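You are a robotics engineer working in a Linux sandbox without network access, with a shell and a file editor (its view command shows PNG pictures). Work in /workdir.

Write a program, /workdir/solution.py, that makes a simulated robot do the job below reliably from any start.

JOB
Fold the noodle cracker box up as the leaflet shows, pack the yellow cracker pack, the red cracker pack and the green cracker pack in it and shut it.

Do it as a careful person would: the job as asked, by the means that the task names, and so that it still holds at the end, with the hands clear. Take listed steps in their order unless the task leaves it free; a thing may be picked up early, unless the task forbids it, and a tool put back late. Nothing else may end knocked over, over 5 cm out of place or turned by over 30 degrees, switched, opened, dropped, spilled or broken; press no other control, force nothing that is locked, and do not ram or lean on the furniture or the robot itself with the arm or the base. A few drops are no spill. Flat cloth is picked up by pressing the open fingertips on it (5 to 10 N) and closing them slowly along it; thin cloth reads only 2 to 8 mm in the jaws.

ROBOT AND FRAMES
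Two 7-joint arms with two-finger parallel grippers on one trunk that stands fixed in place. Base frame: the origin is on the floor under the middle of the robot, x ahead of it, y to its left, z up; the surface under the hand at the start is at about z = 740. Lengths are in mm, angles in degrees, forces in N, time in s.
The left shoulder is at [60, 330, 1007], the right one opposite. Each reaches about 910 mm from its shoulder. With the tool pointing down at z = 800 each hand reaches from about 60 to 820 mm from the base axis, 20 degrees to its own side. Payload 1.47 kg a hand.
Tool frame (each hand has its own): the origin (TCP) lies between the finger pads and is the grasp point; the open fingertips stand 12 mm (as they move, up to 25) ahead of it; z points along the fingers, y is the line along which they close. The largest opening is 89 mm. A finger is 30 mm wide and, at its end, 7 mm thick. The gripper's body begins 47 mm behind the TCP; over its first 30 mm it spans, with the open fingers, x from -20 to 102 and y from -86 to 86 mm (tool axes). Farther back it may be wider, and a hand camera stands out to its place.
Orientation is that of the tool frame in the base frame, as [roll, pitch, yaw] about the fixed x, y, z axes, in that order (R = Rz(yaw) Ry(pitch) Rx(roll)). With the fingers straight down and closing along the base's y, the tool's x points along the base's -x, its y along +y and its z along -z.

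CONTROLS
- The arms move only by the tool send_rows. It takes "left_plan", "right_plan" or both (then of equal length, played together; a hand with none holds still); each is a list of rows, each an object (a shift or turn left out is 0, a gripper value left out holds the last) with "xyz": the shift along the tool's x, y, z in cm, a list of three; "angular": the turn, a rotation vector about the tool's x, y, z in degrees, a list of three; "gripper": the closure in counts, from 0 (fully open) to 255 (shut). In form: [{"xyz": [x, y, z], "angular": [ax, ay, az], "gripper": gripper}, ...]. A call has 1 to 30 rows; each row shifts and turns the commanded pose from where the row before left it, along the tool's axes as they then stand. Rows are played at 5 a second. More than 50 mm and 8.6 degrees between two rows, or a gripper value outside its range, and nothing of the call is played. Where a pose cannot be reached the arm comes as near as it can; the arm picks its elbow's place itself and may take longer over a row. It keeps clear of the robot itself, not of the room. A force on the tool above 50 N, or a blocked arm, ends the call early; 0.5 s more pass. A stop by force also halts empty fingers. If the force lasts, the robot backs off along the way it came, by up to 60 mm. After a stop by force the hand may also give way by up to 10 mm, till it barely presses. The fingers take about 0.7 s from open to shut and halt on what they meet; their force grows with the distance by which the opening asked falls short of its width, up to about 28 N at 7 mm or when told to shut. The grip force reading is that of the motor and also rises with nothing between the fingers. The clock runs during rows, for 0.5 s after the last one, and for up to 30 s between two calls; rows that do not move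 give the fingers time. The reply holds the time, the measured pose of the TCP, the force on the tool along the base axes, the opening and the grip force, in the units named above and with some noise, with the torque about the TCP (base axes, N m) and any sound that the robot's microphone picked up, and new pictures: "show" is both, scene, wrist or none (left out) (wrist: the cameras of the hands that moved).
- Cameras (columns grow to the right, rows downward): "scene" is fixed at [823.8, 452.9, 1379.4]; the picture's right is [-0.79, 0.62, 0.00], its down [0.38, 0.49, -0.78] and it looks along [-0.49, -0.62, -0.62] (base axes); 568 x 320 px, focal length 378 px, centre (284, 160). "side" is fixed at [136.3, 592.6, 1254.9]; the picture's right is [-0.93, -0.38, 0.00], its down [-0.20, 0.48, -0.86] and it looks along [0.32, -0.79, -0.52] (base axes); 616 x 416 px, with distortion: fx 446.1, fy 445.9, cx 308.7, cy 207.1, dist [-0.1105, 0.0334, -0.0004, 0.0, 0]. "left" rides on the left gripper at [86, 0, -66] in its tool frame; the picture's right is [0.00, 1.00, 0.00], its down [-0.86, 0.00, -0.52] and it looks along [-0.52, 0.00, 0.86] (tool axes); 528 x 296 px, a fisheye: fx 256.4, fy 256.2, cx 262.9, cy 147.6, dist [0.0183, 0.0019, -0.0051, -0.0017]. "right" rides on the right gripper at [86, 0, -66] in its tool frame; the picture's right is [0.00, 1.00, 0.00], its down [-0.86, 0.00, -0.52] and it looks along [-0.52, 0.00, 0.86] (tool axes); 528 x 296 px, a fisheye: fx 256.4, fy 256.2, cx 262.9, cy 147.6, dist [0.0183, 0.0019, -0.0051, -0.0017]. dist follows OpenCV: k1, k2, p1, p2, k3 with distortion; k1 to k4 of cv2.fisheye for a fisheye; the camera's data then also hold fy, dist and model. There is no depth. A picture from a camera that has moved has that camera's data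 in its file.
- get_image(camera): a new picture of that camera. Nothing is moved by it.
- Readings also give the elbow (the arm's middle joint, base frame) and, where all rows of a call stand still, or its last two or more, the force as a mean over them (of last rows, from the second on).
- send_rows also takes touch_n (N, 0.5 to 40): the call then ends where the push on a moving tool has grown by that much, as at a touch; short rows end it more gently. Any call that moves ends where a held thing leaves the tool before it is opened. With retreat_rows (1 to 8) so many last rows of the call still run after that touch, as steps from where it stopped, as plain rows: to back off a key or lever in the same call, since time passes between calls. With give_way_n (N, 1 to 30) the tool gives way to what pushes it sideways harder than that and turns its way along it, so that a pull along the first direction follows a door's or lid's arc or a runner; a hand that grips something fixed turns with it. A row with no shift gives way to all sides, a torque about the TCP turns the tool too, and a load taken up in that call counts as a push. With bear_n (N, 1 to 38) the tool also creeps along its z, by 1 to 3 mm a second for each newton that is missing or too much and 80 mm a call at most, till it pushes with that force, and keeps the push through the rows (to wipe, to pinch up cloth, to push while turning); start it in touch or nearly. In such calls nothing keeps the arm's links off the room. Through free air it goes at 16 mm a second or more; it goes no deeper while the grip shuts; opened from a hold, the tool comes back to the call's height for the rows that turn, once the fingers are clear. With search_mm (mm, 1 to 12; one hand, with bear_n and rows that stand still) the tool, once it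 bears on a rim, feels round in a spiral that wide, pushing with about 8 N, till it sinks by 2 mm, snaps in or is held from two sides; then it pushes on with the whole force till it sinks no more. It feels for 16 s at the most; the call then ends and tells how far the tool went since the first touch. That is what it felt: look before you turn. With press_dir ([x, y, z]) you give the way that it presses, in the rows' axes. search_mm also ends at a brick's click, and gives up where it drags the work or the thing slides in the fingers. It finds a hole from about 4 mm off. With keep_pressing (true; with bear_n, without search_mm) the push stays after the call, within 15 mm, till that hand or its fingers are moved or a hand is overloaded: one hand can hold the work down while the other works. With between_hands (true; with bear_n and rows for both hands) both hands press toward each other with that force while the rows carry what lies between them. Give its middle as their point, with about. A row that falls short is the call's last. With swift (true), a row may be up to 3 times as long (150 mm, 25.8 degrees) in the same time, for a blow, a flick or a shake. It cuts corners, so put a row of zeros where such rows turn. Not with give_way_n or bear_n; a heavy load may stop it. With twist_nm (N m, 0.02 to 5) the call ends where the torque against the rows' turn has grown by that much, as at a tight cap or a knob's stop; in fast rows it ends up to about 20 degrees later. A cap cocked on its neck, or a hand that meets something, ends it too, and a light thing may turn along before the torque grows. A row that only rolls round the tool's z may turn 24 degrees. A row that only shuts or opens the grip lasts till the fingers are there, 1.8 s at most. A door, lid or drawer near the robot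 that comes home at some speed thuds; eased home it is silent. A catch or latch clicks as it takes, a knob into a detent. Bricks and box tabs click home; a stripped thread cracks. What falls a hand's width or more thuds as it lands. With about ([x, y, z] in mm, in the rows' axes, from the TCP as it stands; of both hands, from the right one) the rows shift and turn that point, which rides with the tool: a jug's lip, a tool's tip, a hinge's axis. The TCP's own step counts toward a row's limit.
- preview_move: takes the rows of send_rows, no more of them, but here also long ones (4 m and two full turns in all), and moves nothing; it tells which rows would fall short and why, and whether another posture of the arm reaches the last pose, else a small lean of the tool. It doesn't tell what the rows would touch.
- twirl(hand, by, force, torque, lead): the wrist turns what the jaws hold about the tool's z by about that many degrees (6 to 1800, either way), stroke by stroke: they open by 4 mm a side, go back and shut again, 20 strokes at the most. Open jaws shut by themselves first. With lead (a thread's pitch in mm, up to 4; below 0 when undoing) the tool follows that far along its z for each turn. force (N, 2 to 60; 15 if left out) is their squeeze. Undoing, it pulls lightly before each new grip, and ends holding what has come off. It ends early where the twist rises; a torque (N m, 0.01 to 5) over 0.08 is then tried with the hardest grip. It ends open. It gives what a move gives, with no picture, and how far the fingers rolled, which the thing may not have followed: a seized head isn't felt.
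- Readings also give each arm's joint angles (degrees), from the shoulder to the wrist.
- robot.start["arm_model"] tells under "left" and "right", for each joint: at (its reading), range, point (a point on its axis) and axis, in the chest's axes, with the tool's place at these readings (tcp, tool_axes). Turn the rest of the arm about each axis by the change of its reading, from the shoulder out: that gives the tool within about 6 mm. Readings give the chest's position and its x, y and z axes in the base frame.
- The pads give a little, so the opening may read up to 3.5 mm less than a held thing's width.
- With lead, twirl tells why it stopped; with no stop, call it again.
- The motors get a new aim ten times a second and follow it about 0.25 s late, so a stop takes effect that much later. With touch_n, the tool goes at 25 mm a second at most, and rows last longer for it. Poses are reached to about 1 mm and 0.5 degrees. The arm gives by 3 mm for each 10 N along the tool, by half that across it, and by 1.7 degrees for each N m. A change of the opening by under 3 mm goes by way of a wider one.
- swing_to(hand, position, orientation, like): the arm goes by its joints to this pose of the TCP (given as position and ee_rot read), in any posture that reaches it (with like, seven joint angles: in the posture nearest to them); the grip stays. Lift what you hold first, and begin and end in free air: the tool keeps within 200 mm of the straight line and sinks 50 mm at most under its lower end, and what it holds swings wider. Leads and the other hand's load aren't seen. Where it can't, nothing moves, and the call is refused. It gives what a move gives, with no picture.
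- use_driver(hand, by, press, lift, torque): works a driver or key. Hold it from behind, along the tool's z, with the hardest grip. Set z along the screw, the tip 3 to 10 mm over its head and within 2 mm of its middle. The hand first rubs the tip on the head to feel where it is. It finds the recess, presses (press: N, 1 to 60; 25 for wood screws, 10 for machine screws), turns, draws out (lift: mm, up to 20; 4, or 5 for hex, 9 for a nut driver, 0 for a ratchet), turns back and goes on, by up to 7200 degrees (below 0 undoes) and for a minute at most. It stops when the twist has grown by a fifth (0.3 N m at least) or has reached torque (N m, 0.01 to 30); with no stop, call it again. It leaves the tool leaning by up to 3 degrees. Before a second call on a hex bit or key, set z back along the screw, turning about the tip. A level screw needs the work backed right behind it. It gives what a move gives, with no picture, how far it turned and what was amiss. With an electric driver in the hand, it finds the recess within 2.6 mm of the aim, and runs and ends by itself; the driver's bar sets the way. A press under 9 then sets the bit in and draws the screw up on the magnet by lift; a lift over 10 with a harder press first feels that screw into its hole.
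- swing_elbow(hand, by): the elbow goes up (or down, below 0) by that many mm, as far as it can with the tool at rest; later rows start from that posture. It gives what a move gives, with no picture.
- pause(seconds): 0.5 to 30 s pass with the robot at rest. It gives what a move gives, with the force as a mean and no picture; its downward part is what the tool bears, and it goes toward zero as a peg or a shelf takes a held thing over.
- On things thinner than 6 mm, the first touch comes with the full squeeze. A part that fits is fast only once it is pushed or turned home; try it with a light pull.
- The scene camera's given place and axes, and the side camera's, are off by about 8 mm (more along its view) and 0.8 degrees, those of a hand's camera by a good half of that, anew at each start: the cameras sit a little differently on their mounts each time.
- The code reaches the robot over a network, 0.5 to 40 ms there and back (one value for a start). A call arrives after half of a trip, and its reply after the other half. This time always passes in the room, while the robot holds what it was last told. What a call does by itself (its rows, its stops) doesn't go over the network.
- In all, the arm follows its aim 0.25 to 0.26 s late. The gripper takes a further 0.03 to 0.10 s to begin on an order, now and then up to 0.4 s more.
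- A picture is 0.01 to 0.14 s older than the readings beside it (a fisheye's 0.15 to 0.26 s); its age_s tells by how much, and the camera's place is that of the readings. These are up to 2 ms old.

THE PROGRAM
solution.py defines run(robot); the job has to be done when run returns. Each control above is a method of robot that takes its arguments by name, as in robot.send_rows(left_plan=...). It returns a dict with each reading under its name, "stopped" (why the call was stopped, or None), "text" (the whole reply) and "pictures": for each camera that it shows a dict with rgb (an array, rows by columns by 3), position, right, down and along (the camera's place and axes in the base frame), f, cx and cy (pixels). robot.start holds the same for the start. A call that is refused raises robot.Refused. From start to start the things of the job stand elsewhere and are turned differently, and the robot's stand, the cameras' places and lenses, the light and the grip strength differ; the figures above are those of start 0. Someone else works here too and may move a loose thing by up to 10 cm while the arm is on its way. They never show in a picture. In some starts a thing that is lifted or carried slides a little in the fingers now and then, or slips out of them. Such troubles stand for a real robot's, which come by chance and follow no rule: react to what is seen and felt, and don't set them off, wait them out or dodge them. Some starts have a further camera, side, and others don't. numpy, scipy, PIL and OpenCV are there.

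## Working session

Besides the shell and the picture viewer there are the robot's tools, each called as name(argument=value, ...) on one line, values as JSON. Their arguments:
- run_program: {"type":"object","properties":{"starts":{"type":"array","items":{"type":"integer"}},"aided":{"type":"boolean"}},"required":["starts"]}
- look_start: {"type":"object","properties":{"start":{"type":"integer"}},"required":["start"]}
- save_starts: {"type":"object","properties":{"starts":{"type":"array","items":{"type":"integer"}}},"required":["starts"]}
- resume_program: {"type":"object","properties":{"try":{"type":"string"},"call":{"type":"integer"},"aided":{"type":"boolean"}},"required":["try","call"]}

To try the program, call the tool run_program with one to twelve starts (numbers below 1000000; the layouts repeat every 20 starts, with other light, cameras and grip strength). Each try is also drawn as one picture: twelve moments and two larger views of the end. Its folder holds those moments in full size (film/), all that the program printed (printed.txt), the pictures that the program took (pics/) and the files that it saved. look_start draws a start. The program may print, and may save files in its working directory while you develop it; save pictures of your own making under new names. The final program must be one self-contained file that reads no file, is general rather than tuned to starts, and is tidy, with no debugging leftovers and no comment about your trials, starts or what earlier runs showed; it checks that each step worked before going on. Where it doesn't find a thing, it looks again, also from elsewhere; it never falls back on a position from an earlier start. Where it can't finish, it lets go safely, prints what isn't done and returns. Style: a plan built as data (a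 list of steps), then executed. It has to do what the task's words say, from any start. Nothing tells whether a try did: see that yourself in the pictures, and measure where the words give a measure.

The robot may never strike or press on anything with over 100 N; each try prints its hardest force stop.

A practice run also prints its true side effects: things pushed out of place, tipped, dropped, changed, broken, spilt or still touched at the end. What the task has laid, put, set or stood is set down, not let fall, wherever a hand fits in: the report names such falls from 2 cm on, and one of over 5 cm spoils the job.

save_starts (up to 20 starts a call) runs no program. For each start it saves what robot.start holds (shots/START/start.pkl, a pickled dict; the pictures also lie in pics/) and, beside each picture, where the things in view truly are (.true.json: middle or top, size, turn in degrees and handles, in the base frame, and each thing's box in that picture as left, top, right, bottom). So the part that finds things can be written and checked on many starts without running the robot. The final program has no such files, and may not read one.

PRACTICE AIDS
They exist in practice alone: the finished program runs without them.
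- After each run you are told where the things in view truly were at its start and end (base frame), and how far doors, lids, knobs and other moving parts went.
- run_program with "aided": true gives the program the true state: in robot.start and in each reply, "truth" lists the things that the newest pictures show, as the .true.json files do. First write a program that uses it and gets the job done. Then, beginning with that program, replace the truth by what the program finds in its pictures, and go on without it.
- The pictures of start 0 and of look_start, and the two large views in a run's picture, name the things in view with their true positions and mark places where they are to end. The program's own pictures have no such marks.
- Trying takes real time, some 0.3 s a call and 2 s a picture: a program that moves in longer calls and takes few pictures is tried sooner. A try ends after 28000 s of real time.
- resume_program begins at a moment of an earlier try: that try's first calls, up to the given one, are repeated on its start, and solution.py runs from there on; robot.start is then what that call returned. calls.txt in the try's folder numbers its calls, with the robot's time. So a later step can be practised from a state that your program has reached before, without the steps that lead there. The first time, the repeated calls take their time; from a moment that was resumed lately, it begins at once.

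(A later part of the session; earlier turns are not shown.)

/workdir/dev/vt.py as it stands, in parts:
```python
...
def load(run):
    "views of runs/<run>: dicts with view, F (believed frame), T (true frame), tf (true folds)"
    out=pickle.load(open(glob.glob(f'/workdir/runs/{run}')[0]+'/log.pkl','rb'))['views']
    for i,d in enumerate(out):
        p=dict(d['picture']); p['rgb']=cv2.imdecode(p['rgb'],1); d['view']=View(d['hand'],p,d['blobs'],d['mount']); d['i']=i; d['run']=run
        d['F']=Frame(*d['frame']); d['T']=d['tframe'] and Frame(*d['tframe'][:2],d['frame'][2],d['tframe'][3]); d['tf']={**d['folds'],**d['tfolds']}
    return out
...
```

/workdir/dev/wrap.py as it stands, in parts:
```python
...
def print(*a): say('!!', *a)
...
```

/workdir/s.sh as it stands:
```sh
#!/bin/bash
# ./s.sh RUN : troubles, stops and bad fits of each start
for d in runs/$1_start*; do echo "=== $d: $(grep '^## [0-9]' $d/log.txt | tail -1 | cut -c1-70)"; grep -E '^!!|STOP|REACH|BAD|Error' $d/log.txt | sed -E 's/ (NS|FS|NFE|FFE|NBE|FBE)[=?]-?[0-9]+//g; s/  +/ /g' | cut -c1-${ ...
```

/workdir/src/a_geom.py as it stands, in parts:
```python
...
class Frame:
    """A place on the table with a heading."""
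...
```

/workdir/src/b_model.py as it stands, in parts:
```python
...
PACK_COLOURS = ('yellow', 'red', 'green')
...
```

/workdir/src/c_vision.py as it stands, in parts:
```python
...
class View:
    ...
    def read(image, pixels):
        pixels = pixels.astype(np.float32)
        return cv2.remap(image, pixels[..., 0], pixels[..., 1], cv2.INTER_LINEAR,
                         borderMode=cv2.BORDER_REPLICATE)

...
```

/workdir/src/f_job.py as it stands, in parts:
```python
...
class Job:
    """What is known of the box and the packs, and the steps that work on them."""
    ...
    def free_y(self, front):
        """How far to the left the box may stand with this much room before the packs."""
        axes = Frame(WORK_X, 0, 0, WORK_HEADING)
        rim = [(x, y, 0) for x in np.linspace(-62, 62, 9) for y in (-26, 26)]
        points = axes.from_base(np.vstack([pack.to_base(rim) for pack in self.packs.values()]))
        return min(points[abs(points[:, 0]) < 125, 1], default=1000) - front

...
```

```bash
cd /workdir; f(){ sed -E 's/ (NBE|FBE)[=?]-?[0-9]+//g; s/  +/ /g' | cut -c1-175; }; sed -n '/^## 9/,/^## 10/p' runs/049_start8/log.txt | f; sed -n '/^## 9/,/^!!/p' runs/049_start16/log.txt | f | tail -32
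```

```text
## 9 fold the inner wall over the ears and lock its tabs call 197 t 279 frame [ 398. -167. 739.9] 8.0 box[0. 0.]0 NS=88 FS=91 NFE=87 FFE=90 FW=23 WT=1 IW=68
198 280 find_box:895 L[ 20. 150.3 125.1] F[-0.1 0.1 0.1] w60 box[0. 0.]0 NS=88 FS=91 NFE=87 FFE=90 FW=23 WT=1 IW=68
 V26 l share 0.88 n156 0.6s doubt[0.3 0.7 0.1] err[1. 0.3]-0.4 FBE-34(-36) FFE89(90) FS90(91) FW*24(23) IW*67(68) NFE86(87) NS86(88)
200 284 square_side:1180 L[-93.3 39.1 90.6] F[-0. -0.3 -0.2] w60 box[-1. -0.3]0 NS=88 FS=91 NFE=87 FFE=90 FW=23 WT=1 IW=68 lj7=174.6
201 286 square_side:1181 L[-71.7 40.1 35.6] F[-4.2 0.5 0.9] w61 box[-1. -0.3]0 NS=91 FS=91 NFE=87 FFE=90 FW=22 WT=1 IW=68 lj7=172.7
202 288 square_side:1182 L[-85.8 40.4 92.8] F[-0.5 0.2 -0.2] w61 box[-1. -0.3]0 NS=91 FS=91 NFE=87 FFE=90 FW=22 WT=1 IW=68
203 289 roll_inner_:1189 L[-86. 40. 99.9] F[-1.3 0.2 -0.2] w61 box[-0.9 0.6]0 NS=91 FS=91 NFE=87 FFE=90 FW=22 WT=1 IW=68
204 292 roll_inner_:1189 L[ -0.5 115.3 76.7] F[-0.2 1. 0.2] w70 box[-0.9 0.6]0 NS=91 FS=91 NFE=87 FFE=90 FW=22 WT=1 IW=68
205 294 roll_inner_:1190 L[ 0.4 111.3 19.1] F[ 0.2 0.4 -0.2] w70 box[-0.9 0.6]0 NS=91 FS=91 NFE=87 FFE=90 FW=22 WT=1 IW=68
206 295 roll_inner_:1190 L[ 0.3 112.7 18.9] F[ 1.1 0.8 -0.5] w70 box[-0.9 0.6]0 NS=91 FS=91 NFE=87 FFE=90 FW=22 WT=1 IW=68
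207 298 roll_inner_:1193 L[ 0.3 71.7 63.8] F[ 0.1 3. -1.2] w73 box[-0.9 0.6]0 NS=91 FS=91 NFE=89 FFE=90 FW=78 WT=1 IW=68
208 300 roll_inner_:1202 L[ 0.5 74.8 54.4] F[ 1.3 2.8 -1.2] w48 box[-0.9 0.6]0 NS=91 FS=91 NFE=89 FFE=90 FW=84 WT=1 IW=69
209 300 roll_inner_:1202 L[ 0. 74.7 52.6] F[ 0.3 2.1 -0.7] w38 box[-0.9 0.6]0 NS=91 FS=91 NFE=90 FFE=90 FW=87 WT=1 IW=77
210 302 roll_inner_:1202 L[-0.3 73.3 49.2] F[ 0.1 3.4 -0.6] w38 box[-0.9 0.6]0 NS=91 FS=91 NFE=89 FFE=90 FW=86 WT=2 IW=90
211 304 roll_inner_:1202 L[ 0.3 73. 42.4] F[1.3 1.5 1.2] w34 box[-0.9 0.6]0 NS=91 FS=91 NFE=90 FFE=90 FW=87 WT=4 IW=106
212 305 roll_inner_:1202 L[ 0.4 73.9 34.2] F[-0. 0.6 3.4] w32 box[-0.9 0.6]0 NS=91 FS=91 NFE=90 FFE=90 FW=87 WT=6 IW=122
213 306 roll_inner_:1202 L[ 0.5 76. 28.4] F[-0.2 1. 3.7] w27 box[-0.9 0.6]0 NS=91 FS=91 NFE=90 FFE=90 FW=88 WT=7 IW=134
214 307 roll_inner_:1202 L[ 0. 74.7 26.1] F[0.1 2.2 6.8] w28 box[-0.9 0.6]0 NS=91 FS=91 NFE=90 FFE=90 FW=89 WT=7 IW=134 STOP row 2 (left hand): the held thing left the tool; t
215 308 roll_inner_:1202 L[-0. 77.1 23.4] F[ 1.7 -0.8 0.9] w23 box[-0.9 0.6]0 NS=91 FS=91 NFE=90 FFE=90 FW=90 WT=9 IW=140 STOP row 2 (left hand): the held thing left the tool;
216 309 roll_inner_:1202 L[ 0. 77.2 23.3] F[-1.1 -0.8 5. ] w23 box[-0.9 0.6]0 NS=91 FS=91 NFE=90 FFE=90 FW=90 WT=9 IW=141
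217 310 roll_inner_:1202 L[ 0.2 77.9 22.6] F[ 0.4 -2.3 6.7] w21 box[-0.9 0.6]0 NS=91 FS=91 NFE=90 FFE=90 FW=91 WT=14 IW=140
218 311 roll_inner_:1202 L[ 0. 78.7 22.3] F[-1.9 -3.2 7. ] w19 box[-0.9 0.6]0 NS=91 FS=91 NFE=90 FFE=90 FW=91 WT=20 IW=137
219 312 roll_inner_:1202 L[ 0.4 79.7 22. ] F[-2.1 -1.8 10. ] w17 box[-0.9 0.6]0 NS=91 FS=91 NFE=90 FFE=90 FW=91 WT=25 IW=136
220 314 roll_inner_:1204 L[ 0.3 80.9 20.6] F[-0.7 -1.6 7.6] w15 box[-0.9 0.6]0 NS=91 FS=91 NFE=90 FFE=90 FW=91 WT=34 IW=132
221 316 roll_inner_:1205 L[ 0.1 82.8 18.4] F[-4. 6.6 18.1] w11 box[-0.9 0.6]0 NS=91 FS=91 NFE=90 FFE=90 FW=91 WT=50 IW=126
222 316 press_tabs_:1210 R[ 7.5 -51.6 22.3] F[0.4 0. 0. ] w0 box[-0. -0.5]0 NS=91 FS=91 NFE=90 FFE=90 FW=91 WT=55 IW=124
223 317 press_tabs_:1211 R[ 8. -51.6 95.3] F[-0.8 0.3 -0.2] w0 box[-0.1 -1.5]0 NS=91 FS=91 NFE=90 FFE=90 FW=91 WT=58 IW=122
224 323 press_tabs_:1216 R[-79.1 -89.9 99.9] F[ 0.8 0.9 -0.8] w0 box[-0.1 -1.5]0 NS=91 FS=92 NFE=90 FFE=90 FW=91 WT=59 IW=120
225 325 press_tabs_:1217 R[-72.8 84. 70.1] F[-6.2 -2.4 2.2] w0 box[ 5.1 -0.2]0/1 NS=91 FS=92 NFE=90 FFE=90 FW=90 WT=60 IW=120 BW=-1
226 326 press_tabs_:1217 R[-73. 85.2 69.6] F[-7.3 -3.7 2.1] w0 box[ 5.1 -0.2]0/1 NS=91 FS=92 NFE=90 FFE=90 FW=90 WT=60 IW=120 BW=-1
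227 327 press_tabs_:1218 R[-72.9 87.1 58.5] F[-5.9 -0.6 2.6] w0 box[ 5.1 -0.2]0 NS=91 FS=92 NFE=90 FFE=90 FW=90 WT=60 IW=120
228 330 press_tabs_:1219 L[ 4.5 83.8 13.7] F[7.3 1.1 4.4] w12 box[3.4 2.1]-1 NS=91 FS=92 NFE=90 FFE=90 FW=91 WT=50 IW=124
229 331 press_tabs_:1223 L[ 4.8 83.9 12.8] F[5.5 2.8 6.1] w12 R[-72.4 86.8 55.2] F[-8.3 -1.5 5.3] w0 box[3.4 2.1]-1 NS=91 FS=92 NFE=90 FFE=90 FW=91 WT=52 IW=123
230 333 press_tabs_:1223 L[ 4.7 85.3 11.5] F[6.8 4.7 6.4] w10 R[-72.1 87.1 54.1] F[-9.8 -2.7 12.1] w0 box[3.4 2.1]-1/1 NS=91 FS=92 NFE=90 FFE=90 FW=91 WT=58 IW=121 BW=-1
231 334 press_tabs_:1223 L[ 4.8 85.3 11.3] F[6.9 4.7 7.3] w10 R[-71.5 87.3 53.7] F[-14.5 -3.4 19.6] w0 box[3.4 2.1]-1/1 NS=91 FS=92 NFE=90 FFE=90 FW=90 WT=60 IW=120 BW=-1
232 334 press_tabs_:1223 L[ 4.9 85.4 11. ] F[ 5.9 7.5 10.6] w10 R[-70.8 87.9 53.2] F[-18. -7.6 29.4] w0 box[3.4 2.1]-1/1 NS=91 FS=92 NFE=90 FFE=90 FW=90 WT=63 IW=117 BW=-1
233 335 press_tabs_:1223 L[ 5.3 85.4 9.4] F[5.9 6.2 9.2] w10 R[-70.2 88. 51.4] F[-18.8 -7.6 30.2] w0 box[4.4 2. ]-1/1 NS=91 FS=92 NFE=90 FFE=90 FW=90 WT=78 IW=103 BW=-1
234 336 press_tabs_:1223 L[ 5.5 85.2 9.1] F[7.1 6.6 9.7] w10 R[-69.7 88.5 51.1] F[-20.2 -8.6 37.1] w0 box[4.4 2. ]-1/1 NS=91 FS=92 NFE=90 FFE=90 FW=90 WT=80 IW=100 BW=-1 HEARD
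235 338 press_tabs_:1227 L[ 5.8 85.3 9.1] F[7.2 6.3 8.6] w10 R[-69.4 88.7 51.3] F[-19.7 -8.4 36.7] w0 box[4.4 2. ]-1/1 NS=91 FS=92 NFE=90 FFE=90 FW=90 WT=80 IW=100 BW=-1
236 339 press_tabs_:1228 L[ 5.7 85.3 6.9] F[9.5 2.3 3. ] w13 box[4.4 2. ]-1/2 NS=91 FS=92 NFE=90 FFE=90 FW=90 WT=83 IW=97 BW=-2
237 342 press_tabs_:1229 L[ 5.9 85.2 6.8] F[9.9 2.5 3. ] w13 R[-68.7 90.2 51.2] F[-17.9 -4.9 33.6] w0 box[5.3 1.8]-1/2 NS=91 FS=92 NFE=90 FFE=90 FW=90 WT=84 IW=97 BW=-2
238 346 press_tabs_:1230 R[ -78.1 -107.2 110.2] F[-0.2 0.5 0.6] w0 box[2.1 0.2]-1 NS=91 FS=92 NFE=90 FFE=90 FW=90 WT=82 IW=97
239 347 let_go:943 L[ 0.3 83.2 5.1] F[0.1 0.2 0. ] w28 box[2.1 0.2]-1 NS=91 FS=92 NFE=90 FFE=90 FW=90 WT=82 IW=97
240 348 let_go:945 L[-0.2 83.5 92.4] F[-0.1 0.7 0.3] w28 box[2.1 0.2]-1 NS=91 FS=92 NFE=90 FFE=90 FW=90 WT=82 IW=97
241 349 find_box:895 L[ -0. 82.9 101.2] F[ 0. -0.6 -0.1] w28 box[2.1 0.2]-1 NS=91 FS=92 NFE=90 FFE=90 FW=90 WT=82 IW=97
242 350 find_box:895 L[ 21.1 150.7 124.3] F[-0.3 -1. -0.5] w60 box[2.1 0.2]-1 NS=91 FS=92 NFE=90 FFE=90 FW=90 WT=82 IW=97
 V27 l share 0.90 n158 0.4s doubt[0.4 0.2 0.1] err[1.3 0.4]0.1 FBE-34 FFE100(90)! FS92(92) FW*107(90)! NFE85(90) NS89(91) BAD
## 10 move the box to where both hands reach the lid call 243 t 350 frame [ 401. -166. 739.9] 7.0 box[0. 0.]0 WT=82
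214 306 roll_inner_:1202 L[ 0.8 74.4 53.7] F[-0.1 2.7 -1.4] w47 box[0.1 0.5]-0 NS=91 FS=89 NFE=89 FFE=89 FW=85 WT=1 IW=70
215 307 roll_inner_:1202 L[ 0.5 74.1 51.8] F[ 1. 3.2 -1.1] w40 box[0.1 0.5]-0 NS=91 FS=89 NFE=89 FFE=89 FW=86 WT=2 IW=79
216 309 roll_inner_:1202 L[ 0.3 73. 47.9] F[-0.2 2.2 1.2] w38 box[0.1 0.5]-0 NS=91 FS=89 NFE=89 FFE=89 FW=86 WT=2 IW=92
217 310 roll_inner_:1202 L[ 0.9 72.2 42.1] F[-0.2 0.9 1.4] w35 box[0.1 0.5]-0 NS=91 FS=89 NFE=90 FFE=90 FW=88 WT=4 IW=105
218 311 roll_inner_:1202 L[ 0.7 72.8 32.9] F[-0.5 1.1 3.1] w33 box[0.1 0.5]-0 NS=91 FS=88 NFE=90 FFE=89 FW=88 WT=5 IW=123
219 313 roll_inner_:1202 L[ 0.6 75. 27.7] F[ 0.8 -0.1 1. ] w28 box[0.1 0.5]-0 NS=91 FS=88 NFE=90 FFE=90 FW=89 WT=7 IW=133 STOP row 2 (left hand): the held thing left the tool;
220 314 roll_inner_:1202 L[ 0.6 75. 27.7] F[ 0.9 -0.3 2.2] w28 box[0.1 0.5]-0 NS=91 FS=88 NFE=90 FFE=90 FW=89 WT=7 IW=133
221 314 roll_inner_:1202 L[ 0.7 76.7 25.2] F[-1.3 1.2 7.3] w23 box[0.1 0.5]-0 NS=91 FS=89 NFE=90 FFE=90 FW=90 WT=8 IW=138
222 315 roll_inner_:1202 L[ 0.6 77.5 23.7] F[-1.1 0.8 9.2] w22 box[0.1 0.5]-0 NS=91 FS=89 NFE=90 FFE=90 FW=90 WT=14 IW=138
223 316 roll_inner_:1202 L[ 0.8 78.3 22.8] F[ 0.7 -3.2 6.8] w20 box[0.1 0.5]-0 NS=91 FS=89 NFE=90 FFE=90 FW=90 WT=19 IW=136
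224 318 roll_inner_:1202 L[ 0.6 79.3 22.5] F[-1.2 -2.7 8.7] w17 box[0.1 0.5]-0 NS=91 FS=90 NFE=90 FFE=90 FW=91 WT=26 IW=134
225 319 roll_inner_:1204 L[ 0.5 80.6 21.3] F[-0.7 0.3 9.4] w15 box[0.1 0.5]-0 NS=91 FS=90 NFE=90 FFE=90 FW=91 WT=35 IW=131
226 321 roll_inner_:1205 L[ 0.5 82.3 19.4] F[-2.7 6.4 17.1] w11 box[0.1 0.5]-0 NS=91 FS=90 NFE=90 FFE=90 FW=91 WT=47 IW=126
227 322 press_tabs_:1210 R[ 8.9 -55.2 23.1] F[-1.1 0. 0.3] w0 box[ 0.9 -0.6]-0 NS=91 FS=90 NFE=90 FFE=90 FW=91 WT=52 IW=124
228 322 press_tabs_:1211 R[ 9.2 -54.9 94.2] F[-0.4 -0.1 -0.3] w0 box[ 0.9 -0.6]-0 NS=91 FS=90 NFE=90 FFE=90 FW=91 WT=57 IW=122
229 328 press_tabs_:1216 R[-79.3 -89.7 100.7] F[-0.5 0.3 -0.2] w0 box[ 0.8 -1.6]-0 NS=91 FS=90 NFE=90 FFE=90 FW=90 WT=59 IW=120
230 330 press_tabs_:1217 R[-72.9 84.5 69.9] F[-7.7 -3.5 3.8] w0 box[ 4.9 -1.1]-0/1 NS=91 FS=90 NFE=90 FFE=90 FW=90 WT=60 IW=120 BW=-1
231 331 press_tabs_:1217 R[-73.4 85.4 69.3] F[-8.7 -3. 2.9] w0 box[ 4.9 -1.1]-0/1 NS=91 FS=90 NFE=90 FFE=90 FW=90 WT=60 IW=120 BW=-1
232 332 press_tabs_:1218 R[-72.8 87. 58.2] F[-9.4 -1.4 6.1] w0 box[ 4.9 -1.1]-0/1 NS=91 FS=90 NFE=90 FFE=90 FW=90 WT=60 IW=120 BW=-1
233 335 press_tabs_:1219 L[ 5.1 83.8 13.7] F[7.5 0.7 4.5] w12 box[5.3 1.9]-0 NS=91 FS=90 NFE=90 FFE=90 FW=91 WT=49 IW=124
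234 336 press_tabs_:1223 L[ 5. 83.9 12.6] F[6.5 3.7 6.2] w12 R[-72.7 86.7 55.2] F[-7.2 -1.7 5.8] w0 box[5.3 1.9]-0 NS=91 FS=90 NFE=90 FFE=90 FW=90 WT=51 IW=123
235 337 press_tabs_:1223 L[ 5.2 84.5 11.6] F[7.2 3.7 5.9] w12 R[-72.2 87. 54.3] F[-10.1 -2.6 10.8] w0 box[5.3 1.9]-0 NS=91 FS=90 NFE=90 FFE=90 FW=90 WT=54 IW=122
236 338 press_tabs_:1223 L[ 5.1 84.8 10.7] F[8.6 3.4 4.6] w11 R[-72.1 87.5 53.3] F[-14.5 -3.7 17.1] w0 box[5.3 1.9]-0/1 NS=91 FS=90 NFE=90 FFE=90 FW=90 WT=60 IW=117 BW=-1
237 339 press_tabs_:1223 L[ 5.2 85. 9.4] F[7.1 4.4 5.8] w11 R[-71.4 87.8 52.4] F[-16.8 -8.4 25.8] w0 box[5.3 1.9]-0/1 NS=91 FS=90 NFE=90 FFE=90 FW=90 WT=70 IW=108 BW=-1
238 340 press_tabs_:1223 L[ 5.5 85.3 9. ] F[8.1 5.7 8.4] w11 R[-70.9 88.5 52.2] F[-22.3 -10.4 37.1] w0 box[5.3 1.9]-0/2 NS=91 FS=90 NFE=90 FFE=90 FW=90 WT=70 IW=108 BW=-1
239 340 press_tabs_:1223 L[ 5.9 85.4 8.9] F[7.6 7. 7.9] w12 R[-70.9 89. 52.3] F[-22. -9.7 40. ] w0 box[5.4 2.9]-0/2 NS=91 FS=90 NFE=90 FFE=90 FW=90 WT=70 IW=108 BW=-1
240 341 press_tabs_:1223 L[ 6.2 85.5 8.9] F[8.4 7. 7.3] w12 R[-70.7 89.1 52.3] F[-21.5 -10.6 39.4] w0 box[6.4 2.8]-0/2 NS=91 FS=90 NFE=90 FFE=90 FW=90 WT=70 IW=108 BW=-1
241 342 press_tabs_:1223 L[ 6.4 85.5 8.8] F[8.6 6.2 7.9] w12 R[-70.4 89. 52.3] F[-21.2 -9.9 39.5] w0 box[6.4 2.8]-0/2 NS=91 FS=90 NFE=90 FFE=90 FW=90 WT=70 IW=108 BW=-1
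242 342 press_tabs_:1223 L[ 6.4 85.4 8.8] F[9.8 5.1 6.1] w12 R[-70.2 89.4 52.2] F[-20.2 -9.3 39.8] w0 box[6.4 2.8]-1/2 NS=91 FS=90 NFE=90 FFE=90 FW=90 WT=70 IW=108 BW=-1
243 343 press_tabs_:1223 L[ 6.5 85.4 8.8] F[9. 5.7 6.4] w12 R[-70. 89.4 52.1] F[-21.3 -9.8 39. ] w0 box[6.4 2.8]-1/2 NS=91 FS=90 NFE=90 FFE=90 FW=90 WT=70 IW=108 BW=-1
244 344 press_tabs_:1223 L[ 6.7 85.2 8.7] F[1.8 1. 0.5] w11 R[-69.5 89.5 53.4] F[-2.4 -1. 4.2] w0 box[6.4 2.8]-1 NS=91 FS=90 NFE=90 FFE=90 FW=90 WT=66 IW=111 STOP row 1 (right
!! Could not fold the inner wall over the ears and lock its tabs: stopped in row 1 (right hand): the force on the tool passed its limit at 51 N (the readings are from after th
```

```bash
cd /workdir; cat > l.sh <<'E'
#!/bin/bash
# ./l.sh RUN_startS STEP [DROP-regex] : log of one step
awk -v k="$2" '/^## /{on=($2==k)} on' runs/$1/log.txt | sed -E "s/ (${3:-ZZZ})[=?]-?[0-9]+//g; s/  +/ /g; s/\[ /[/g" | cut -c1-170
E
chmod +x l.sh; grep -n "click" runs/02[5-9]*/log.txt | cut -c1-100; tail -16 runs/029_start1/log.txt | sed -E 's/ (RS|LS|RFE|LFE|RBE|LBE)=-?[0-9]+//g; s/  +/ /g' | cut -c1-170; grep -n "def main" -A32 runs/029_start1/solution.py | cut -c1-200; ./l.sh 049_start1 9 'NS|FS|NFE|FFE|NBE|FBE' | sed -n '17,27p'
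```

```text
runs/029_start1/log.txt:8:  8  286s held     L[ 2.8 86.9  8.5] F[4.6 5.1 3.6] w10 R[-69.9  87.6  51.
 0 278s start L[ 1.4 83.7 12.7] F[ 1.1 -0.2 3.3] w9 R[-73.3 86.7 57. ] F[-1.2 0.1 1.8] w0 box[0. 0. 2.]-0/0 FW=91 WT=59 IW=120
 1 279s loose L[ 0.6 85.1 11.8] F[ 2.6 -0.2 2.1] w12 R[-73.3 86.6 56.6] F[-2.8 0. 1.2] w0 box[0.4 3. 2. ]-0/0 FW=91 WT=49 IW=125
 2 280s press L[ 0.9 85.3 11.7] F[2.1 1.8 2.8] w12 R[-72.5 86.9 55.7] F[-6.6 -2.3 6.4] w0 box[0.4 3. 2. ]-0/0 FW=91 WT=51 IW=123
 3 281s press L[ 1.3 86.7 10.6] F[2.6 3.6 5. ] w10 R[-72. 87.3 54.1] F[-10.8 -3.9 16.7] w0 box[0.4 3. 3. ]-0/1 FW=91 WT=58 IW=121 BW=-1
 4 282s press L[ 1.5 86.7 10.4] F[2.6 4.6 6. ] w10 R[-71.7 87.4 53.8] F[-12.7 -6. 24.4] w0 box[0.4 3. 3. ]-0/1 FW=90 WT=60 IW=120 BW=-1
 5 283s press L[ 1.8 86.8 10.1] F[3.3 7.8 7.1] w10 R[-71.2 87.9 53.6] F[-17.8 -9.9 36. ] w0 box[1.4 2.9 4. ]-0/1 FW=90 WT=62 IW=117 BW=-1
 6 284s press L[ 2.4 87. 8.7] F[5.1 5. 3.1] w10 R[-70.4 87.6 51.9] F[-18.6 -8. 36.9] w0 box[1.4 2.9 3. ]-0/1 FW=90 WT=79 IW=102 BW=-1 LID=-1
 8 286s held L[ 2.8 86.9 8.5] F[4.6 5.1 3.6] w10 R[-69.9 87.6 51.7] F[-18.1 -8.5 36.2] w0 box[1.4 2.9 3. ]-0/1 FW=90 WT=80 IW=100 BW=-1 heard:click, click
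 9 287s wiggle L[ 2.6 85.1 7. ] F[4.4 2.7 3.3] w13 R[-69.6 88.2 51.2] F[-14.6 -5.8 28.6] w0 box[1.4 2.9 3. ]-1/1 FW=90 WT=87 IW=93 BW=-2 LID=-1
 10 288s wiggle L[ 2.4 86.8 6.5] F[5.9 4.5 4. ] w10 R[-69.4 87.5 51.2] F[-13.2 -7.3 28.6] w0 box[2.5 3.7 2. ]-1/1 FW=90 WT=87 IW=93 BW=-1
 11 290s wiggle L[ 2.6 86.7 6.4] F[ 4.1 8.2 10.8] w10 R[-69.2 87.5 51.2] F[-11.9 -6.7 26.9] w0 box[2.5 3.7 2. ]-1/1 FW=90 WT=87 IW=93 BW=-1
 12 292s up L[ 0.7 82.6 6.4] F[2.5 1.5 8.1] w9 R[-90.3 0.6 119.7] F[-0.6 0.7 -0.2] w0 box[ 0.9 -1.1 2. ]-0/0 FW=90 WT=87 IW=94
 13 295s open L[ 0.3 84.3 2.6] F[0.1 0.7 3.2] w30 R[-89.5 0.2 119.6] F[-0.1 0.2 0. ] w0 box[-0.1 -1. 1. ]-0/0 FW=89 WT=85 IW=94
 16 298s end L[ -0.1 84.2 101.9] F[ 0. -0.1 0.1] w30 R[-89.4 0.2 119.6] F[0.1 0.1 0. ] w0 box[-0.1 -1. 2. ]-0/0 LFE?90 FW=89 WT=85 IW=94
271:def main(b):
272-    b.true_frame(); b.both=True; b.show('start'); b.cw['left']=0
273-    t,R,w=b.cur('right'); tl,Rl,wl=b.cur('left')
274-    b.go('loose',left=[(tl,Rl,10.5)],settle=4)
275-    for dz in (3,6,8,10,12):
276-        b.go('press',right=[(t+V(0.25*dz,0,-dz),R,0)],left=[(tl-Z*dz*0.4,Rl,10.5)],step=2)
277-        if b.F['right'][2]>38: break
278-    b.pic('left'); b.wait(1); b.show('held')
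279-    b.go('wiggle',left=[(tl-Z*6,Rl,13)],settle=3)
280-    b.go('wiggle',left=[(tl-Z*6,Rl,0)],settle=3)
281-    b.go('wiggle',left=[(tl-Z*10,Rl,0)],step=2,settle=3)
282-    b.go('up',right=[((-72,80,70),R,0),((-90,0,120),R,0)],step=15)
283-    t,R,w=b.cur('left')
284-    b.go('open',left=[(t,R,30)],settle=3); b.up('left',100); b.pic('left'); b.wait(2); b.show('end')
227 309 roll_inner_:1202 L[0.3 73.7 34.6] F[-0.6 2.5 0.7] w46 box[-0.1 1.7]0 FW=80 WT=1 IW=110
228 310 roll_inner_:1202 L[0.6 73.5 32.7] F[-2.3 1.6 7. ] w46 box[-0.1 1.7]0 FW=82 WT=2 IW=112
229 311 roll_inner_:1202 L[0.2 76. 24.2] F[0.8 -2.6 0.7] w42 box[-0.1 1.7]0 FW=81 WT=4 IW=122
230 312 roll_inner_:1202 L[0.2 76. 24. ] F[1.3 -5.4 3.7] w42 box[-0.1 1.7]0 FW=81 WT=4 IW=123
231 313 roll_inner_:1202 L[0.1 76.2 23.9] F[0.8 -8. 5.3] w42 box[-0.1 1.7]0 FW=82 WT=3 IW=124
232 313 roll_inner_:1202 L[0.1 76.4 23.9] F[1.4 -9.1 5.1] w42 box[0. 2.7]0 FW=82 WT=3 IW=124
233 315 roll_inner_:1204 L[0. 76.6 23.7] F[0.4 -6.7 5.8] w42 box[0. 2.7]0 FW=82 WT=2 IW=124
234 316 roll_inner_:1205 L[0.4 75.9 21.5] F[-1.3 -3.6 12.7] w41 box[0. 2.7]0 FW=83 WT=1 IW=127
235 317 press_tabs_:1210 R[6.8 -52.8 21.6] F[-0.4 -1.1 -0.1] w0 box[0.1 3.7]0 FW=84 WT=1 IW=129
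236 318 press_tabs_:1211 R[7.6 -52.9 96. ] F[0.5 -0.9 -1.1] w0 box[0.5 6.7]0/2 FW=91 WT=8 IW=142 BW=-2 LID=-1
!! Could not fold the inner wall over the ears and lock its tabs: the inner wall does not close on the ears.
```

```bash
cd /workdir; cat > dev/lay.py <<'E'
import glob,json,numpy as np
exec('\n'.join(open(f).read() for f in sorted(glob.glob('/workdir/src/*.py'))))
for s in range(20):
    T={};L=[]
    for f in glob.glob(f'/workdir/shots/{s}/pics/*.true.json'):
        d=json.load(open(f)); d=d if isinstance(d,list) else d.get('things',d)
        for t in d: T[t['name']]=t; L.append(t)
    sl=[t['centre'] for t in L if t['name']=='bamboo slat']; sl=min(sl,key=lambda c:c[1]) if sl else [0,0]
    j=Job.__new__(Job); j.packs={c:Frame(*T[c+' cracker pack']['centre'][:2],740,T[c+' cracker pack']['yaw']) for c in PACK_COLOURS if c+' cracker pack' in T}
    b=T['noodle cracker box']
    print(s,'slat',sl[:2],'wall %.0f'%(sl[1]-967),'free %.0f %.0f'%(j.free_y(226),j.free_y(124)),len(j.packs),'box',b['centre'][:2],round(b['yaw']%360-180),'leaflet',T.get('box leaflet',{}).get('centre',[0,0])[:2])
E
python3 dev/lay.py
```

```text
0 slat [405.0, 292.0] wall -675 free -214 -112 3 box [450.0, -268.0] -32 leaflet [0, 0]
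1 slat [405.0, 292.0] wall -675 free -219 -117 3 box [388.0, -211.0] 3 leaflet [0, 0]
2 slat [405.0, 392.0] wall -575 free -79 23 3 box [431.0, -72.0] 6 leaflet [712.0, -77.0]
3 slat [355.0, 292.0] wall -675 free -203 -101 3 box [397.0, -180.0] 0 leaflet [0, 0]
4 slat [355.0, 392.0] wall -575 free -77 25 3 box [373.0, -91.0] -9 leaflet [0, 0]
5 slat [405.0, 292.0] wall -675 free -158 -56 3 box [482.0, -188.0] -31 leaflet [0, 0]
6 slat [405.0, 392.0] wall -575 free -86 16 3 box [472.0, -82.0] -10 leaflet [728.0, -107.0]
7 slat [405.0, 292.0] wall -675 free -192 -90 3 box [412.0, -139.0] -11 leaflet [0, 0]
8 slat [355.0, 342.0] wall -625 free -162 -60 3 box [500.0, -138.0] 4 leaflet [0, 0]
9 slat [355.0, 292.0] wall -675 free -225 -123 3 box [413.0, -185.0] -22 leaflet [0, 0]
10 slat [355.0, 292.0] wall -675 free -190 -88 3 box [372.0, -185.0] 10 leaflet [715.0, -230.0]
11 slat [405.0, 292.0] wall -675 free -182 -80 3 box [437.0, -174.0] -10 leaflet [0, 0]
12 slat [405.0, 342.0] wall -625 free -163 -61 3 box [395.0, -134.0] -3 leaflet [0, 0]
13 slat [405.0, 192.0] wall -775 free -216 -114 3 box [404.0, -216.0] 22 leaflet [0, 0]
14 slat [405.0, 342.0] wall -625 free -139 -37 3 box [487.0, -130.0] -9 leaflet [0, 0]
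15 slat [405.0, 292.0] wall -675 free -160 -58 3 box [499.0, -191.0] -7 leaflet [801.0, -239.0]
16 slat [405.0, 292.0] wall -675 free -199 -97 3 box [454.0, -158.0] 21 leaflet [764.0, -267.0]
17 slat [405.0, 292.0] wall -675 free -185 -83 3 box [403.0, -192.0] 14 leaflet [758.0, -158.0]
18 slat [0, 0] wall -967 free -235 -133 3 box [442.0, -292.0] -32 leaflet [0, 0]
19 slat [355.0, 242.0] wall -725 free -205 -103 3 box [370.0, -202.0] 9 leaflet [0, 0]
```

```bash
cd /workdir && wc -l src/*.py dev/*.py && cat src/a_geom.py src/b_model.py
```

```text
    87 src/a_geom.py
   111 src/b_model.py
   301 src/c_vision.py
   205 src/d_arms.py
   119 src/e_hinge.py
   608 src/f_job.py
    56 src/g_plan.py
   170 dev/base.py
    21 dev/cam.py
    63 dev/dry.py
    20 dev/e1.py
    13 dev/e10.py
    15 dev/e11.py
     9 dev/e12.py
    16 dev/e13.py
    14 dev/e14.py
    22 dev/e15.py
     9 dev/e16.py
    11 dev/e17.py
    33 dev/e18.py
    17 dev/e19.py
    31 dev/e2.py
    20 dev/e20.py
    28 dev/e21.py
    20 dev/e22.py
     9 dev/e23.py
    16 dev/e24.py
    21 dev/e25.py
    23 dev/e26.py
     7 dev/e27.py
    18 dev/e28.py
    15 dev/e29.py
    16 dev/e3.py
    22 dev/e4.py
    33 dev/e5.py
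    21 dev/e6.py
    16 dev/e7.py
    15 dev/e8.py
    22 dev/e9.py
     8 dev/h.py
    11 dev/lay.py
    25 dev/maps.py
    14 dev/maps2.py
   234 dev/prims.py
     8 dev/sub.py
    17 dev/t1.py
    18 dev/t2.py
     7 dev/t3.py
    17 dev/t4.py
     9 dev/t5.py
     5 dev/t6.py
    13 dev/view.py
    28 dev/vt.py
   117 dev/wrap.py
  2804 total
"""Fold a FEFCO 0426 box from its flat blank, pack three cracker packs and shut it.

Lengths are in mm, angles in degrees, forces in N.  Most places are given in
the box frame: origin under the middle of the floor panel, on the table; Y
toward the front wall, X toward the far side wall, Z up.
"""
import re
from collections import namedtuple

import cv2
import numpy as np
from scipy.spatial.transform import Rotation


class Trouble(Exception):
    """A step did not work."""


# --------------------------------------------------------------- geometry

def vec(*values):
    return np.array(values, float)


X, Y, Z = np.eye(3)


def unit(v):
    return v / np.maximum(np.linalg.norm(v, axis=-1, keepdims=True), 1e-9)


def sin(a):
    return np.sin(np.radians(a))


def cos(a):
    return np.cos(np.radians(a))


def wrap(a, period=360):
    return (a + period / 2) % period - period / 2


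def bearing(v):
    return np.degrees(np.arctan2(v[1], v[0]))


def turn(rotvec):
    return Rotation.from_rotvec(rotvec, degrees=True).as_matrix()


def rotvec(matrix):
    return Rotation.from_matrix(matrix).as_rotvec(degrees=True)


def ori(camera, lean=(0, 0)):
    """Fingers down, the hand's camera toward this azimuth, its body leaning this way."""
    return turn([-lean[1], lean[0], 0]) @ turn(Z * camera) @ np.diag([1., -1, -1])


def azimuth_and_lean(axes):
    """The inverse of ori."""
    up = -axes[:, 2]
    lean = unit(up[:2]) * np.degrees(np.arccos(min(up[2], 1)))
    return bearing(turn([-lean[1], lean[0], 0]).T @ axes[:, 0]), lean


class Frame:
    """A place on the table with a heading."""

    def __init__(self, x, y, z, heading):
        self.origin, self.heading, self.axes = vec(x, y, z), heading, turn(Z * heading)

    def to_base(self, points):
        return self.origin + np.asarray(points, float) @ self.axes.T

    def from_base(self, points):
        return (np.asarray(points, float) - self.origin) @ self.axes

    def moved(self, dx, dy, dz, turned):
        return Frame(*(self.origin + (dx, dy, dz)), self.heading + turned)

    def gap(self, other):
        """How far a point of the box may lie from its place in the other frame."""
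        turned = np.radians(abs(wrap(self.heading - other.heading)))
        return np.linalg.norm((self.origin - other.origin)[:2]) + 130 * turned


# --------------------------------------------------------------- the box

CARD = 3.0                      # thickness of the board
SIDE_X, FRONT_Y = 101.5, 86.5   # the floor's creases
WALL = 48.3                     # height of the sides, the front and the back wall
TOP_Y, INNER_Y = 134.8, 141.9   # the creases of the wall top
INNER = 46.3                    # height of the inner wall, without its tabs
EAR_Y = 83.3                    # the creases of the ears
LID_X, LID_Y, FLAP_Y = 97.0, -134.8, -297.7
WING, FLAP = 40.4, 40.7
PACK = vec(125, 52, 20)
PACK_COLOURS = ('yellow', 'red', 'green')

Panel = namedtuple('Panel', 'parent crease out outline')


def strip(half_width, y0, y1):
    return [(-half_width, y0), (half_width, y0), (half_width, y1), (-half_width, y1)]


def make_panels():
    """Each panel of the flat blank: a point on its crease, the way out from it, its outline."""
    panels = {
        'floor': Panel(None, None, None, strip(SIDE_X, -FRONT_Y, FRONT_Y)),
        'front wall': Panel('floor', Y * FRONT_Y, Y, strip(SIDE_X, FRONT_Y, TOP_Y)),
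        'wall top': Panel('front wall', Y * TOP_Y, Y, strip(98.8, TOP_Y, INNER_Y)),
        'inner wall': Panel('wall top', Y * INNER_Y, Y,
                            [(-98.8, INNER_Y), (98.8, INNER_Y),
                             (96.2, INNER_Y + INNER), (-96.2, INNER_Y + INNER)]),
        'back wall': Panel('floor', -Y * FRONT_Y, -Y, strip(SIDE_X, LID_Y, -FRONT_Y)),
        'lid': Panel('back wall', Y * LID_Y, -Y, strip(LID_X, FLAP_Y, LID_Y)),
        'flap': Panel('lid', Y * FLAP_Y, -Y,
                      [(-93, FLAP_Y), (93, FLAP_Y), (82, FLAP_Y - FLAP), (-82, FLAP_Y - FLAP)]),
    }
    rim = SIDE_X + WALL
    wing = [(0, 6), (10.5, 9.5), (21, 18), (32.5, 33.5), (WING, 49.5), (WING, 142), (0, 157.3)]
    shapes = [
        ('side', 'floor', (SIDE_X, 0), (1, 0),
         [(SIDE_X, -EAR_Y), (rim, -EAR_Y), (rim, EAR_Y), (SIDE_X, EAR_Y)]),
        ('front ear', '{} side', (0, EAR_Y), (0, 1),
         [(105, EAR_Y), (rim, EAR_Y), (147, 126.5), (136.5, 143.2), (105, 143.2)]),
        ('back ear', '{} side', (0, -EAR_Y), (0, -1),
         [(105, -EAR_Y), (rim, -EAR_Y), (146.7, -122), (137.5, -139.3), (105, -139.3)]),
        ('wing', 'lid', (LID_X, 0), (1, 0), [(LID_X + d, LID_Y - s) for d, s in wing]),
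    ]
    for which, sign in (('near', -1), ('far', 1)):
        for name, parent, crease, out, outline in shapes:
            panels[f'{which} {name}'] = Panel(
                parent.format(which), vec(sign * crease[0], crease[1], 0),
                vec(sign * out[0], out[1], 0), [(sign * x, y) for x, y in outline])
    return panels


PANELS = make_panels()


def place_panels(folds):
    """Where each panel's middle plane lies in the box frame, as axes and offset."""
    placed = {}
    for name, panel in PANELS.items():
        if panel.parent is None:
            placed[name] = np.eye(3), Z * CARD / 2
        else:
            axes, offset = placed[panel.parent]
            fold = turn(np.cross(panel.out, Z) * folds[name])
            placed[name] = axes @ fold, offset + axes @ (panel.crease - fold @ panel.crease)
    return placed


def borders(name):
    """The straight borders of a panel: start, end and outward normal."""
    corners = np.array([(x, y, 0.) for x, y in PANELS[name].outline])
    starts, ends = corners, np.roll(corners, -1, axis=0)
    normals = unit(np.cross(ends - starts, Z))
    normals *= np.sign(np.sum(normals * (starts - corners.mean(0)), axis=1))[:, None]
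    return starts, ends, normals


BORDERS = {name: borders(name) for name in PANELS}


def sample_borders(spacing=6):
    """Points along all borders: panel number, place, outward normal, whether it is a cut edge."""
    rows = []
    for number, name in enumerate(PANELS):
        creases = [p for n, p in PANELS.items() if p.parent and name in (n, p.parent)]
        for start, end, normal in zip(*BORDERS[name]):
            cut = not any(abs(normal @ p.out) > 0.999 and abs((start - p.crease) @ p.out) < 0.1
                          for p in creases)
            count = max(1, int(np.linalg.norm(end - start) / spacing))
            rows += [(number, start + (end - start) * (i + 0.5) / count, normal, cut)
                     for i in range(count)]
    return [np.array(column) for column in zip(*rows)]


EDGE_PANEL, EDGE_POINT, EDGE_NORMAL, EDGE_CUT = sample_borders()


def board_depth(placed, eye, points):
    """How far along each ray from the eye through a point the board is first met (1: at it)."""
    nearest = np.full(len(points), np.inf)
    for name, (axes, offset) in placed.items():
        start, rays = (eye - offset) @ axes, (points - eye) @ axes
        depth = -start[2] / np.where(abs(rays[:, 2]) < 1e-9, 1e-9, rays[:, 2])
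        corners, _, normals = BORDERS[name]
        outside = (start + rays * depth[:, None]) @ normals.T - np.sum(corners * normals, axis=1)
        hit = (outside.max(axis=1) <= 0) & (depth > 0)
        nearest = np.where(hit, np.minimum(nearest, depth), nearest)
    return nearest
```

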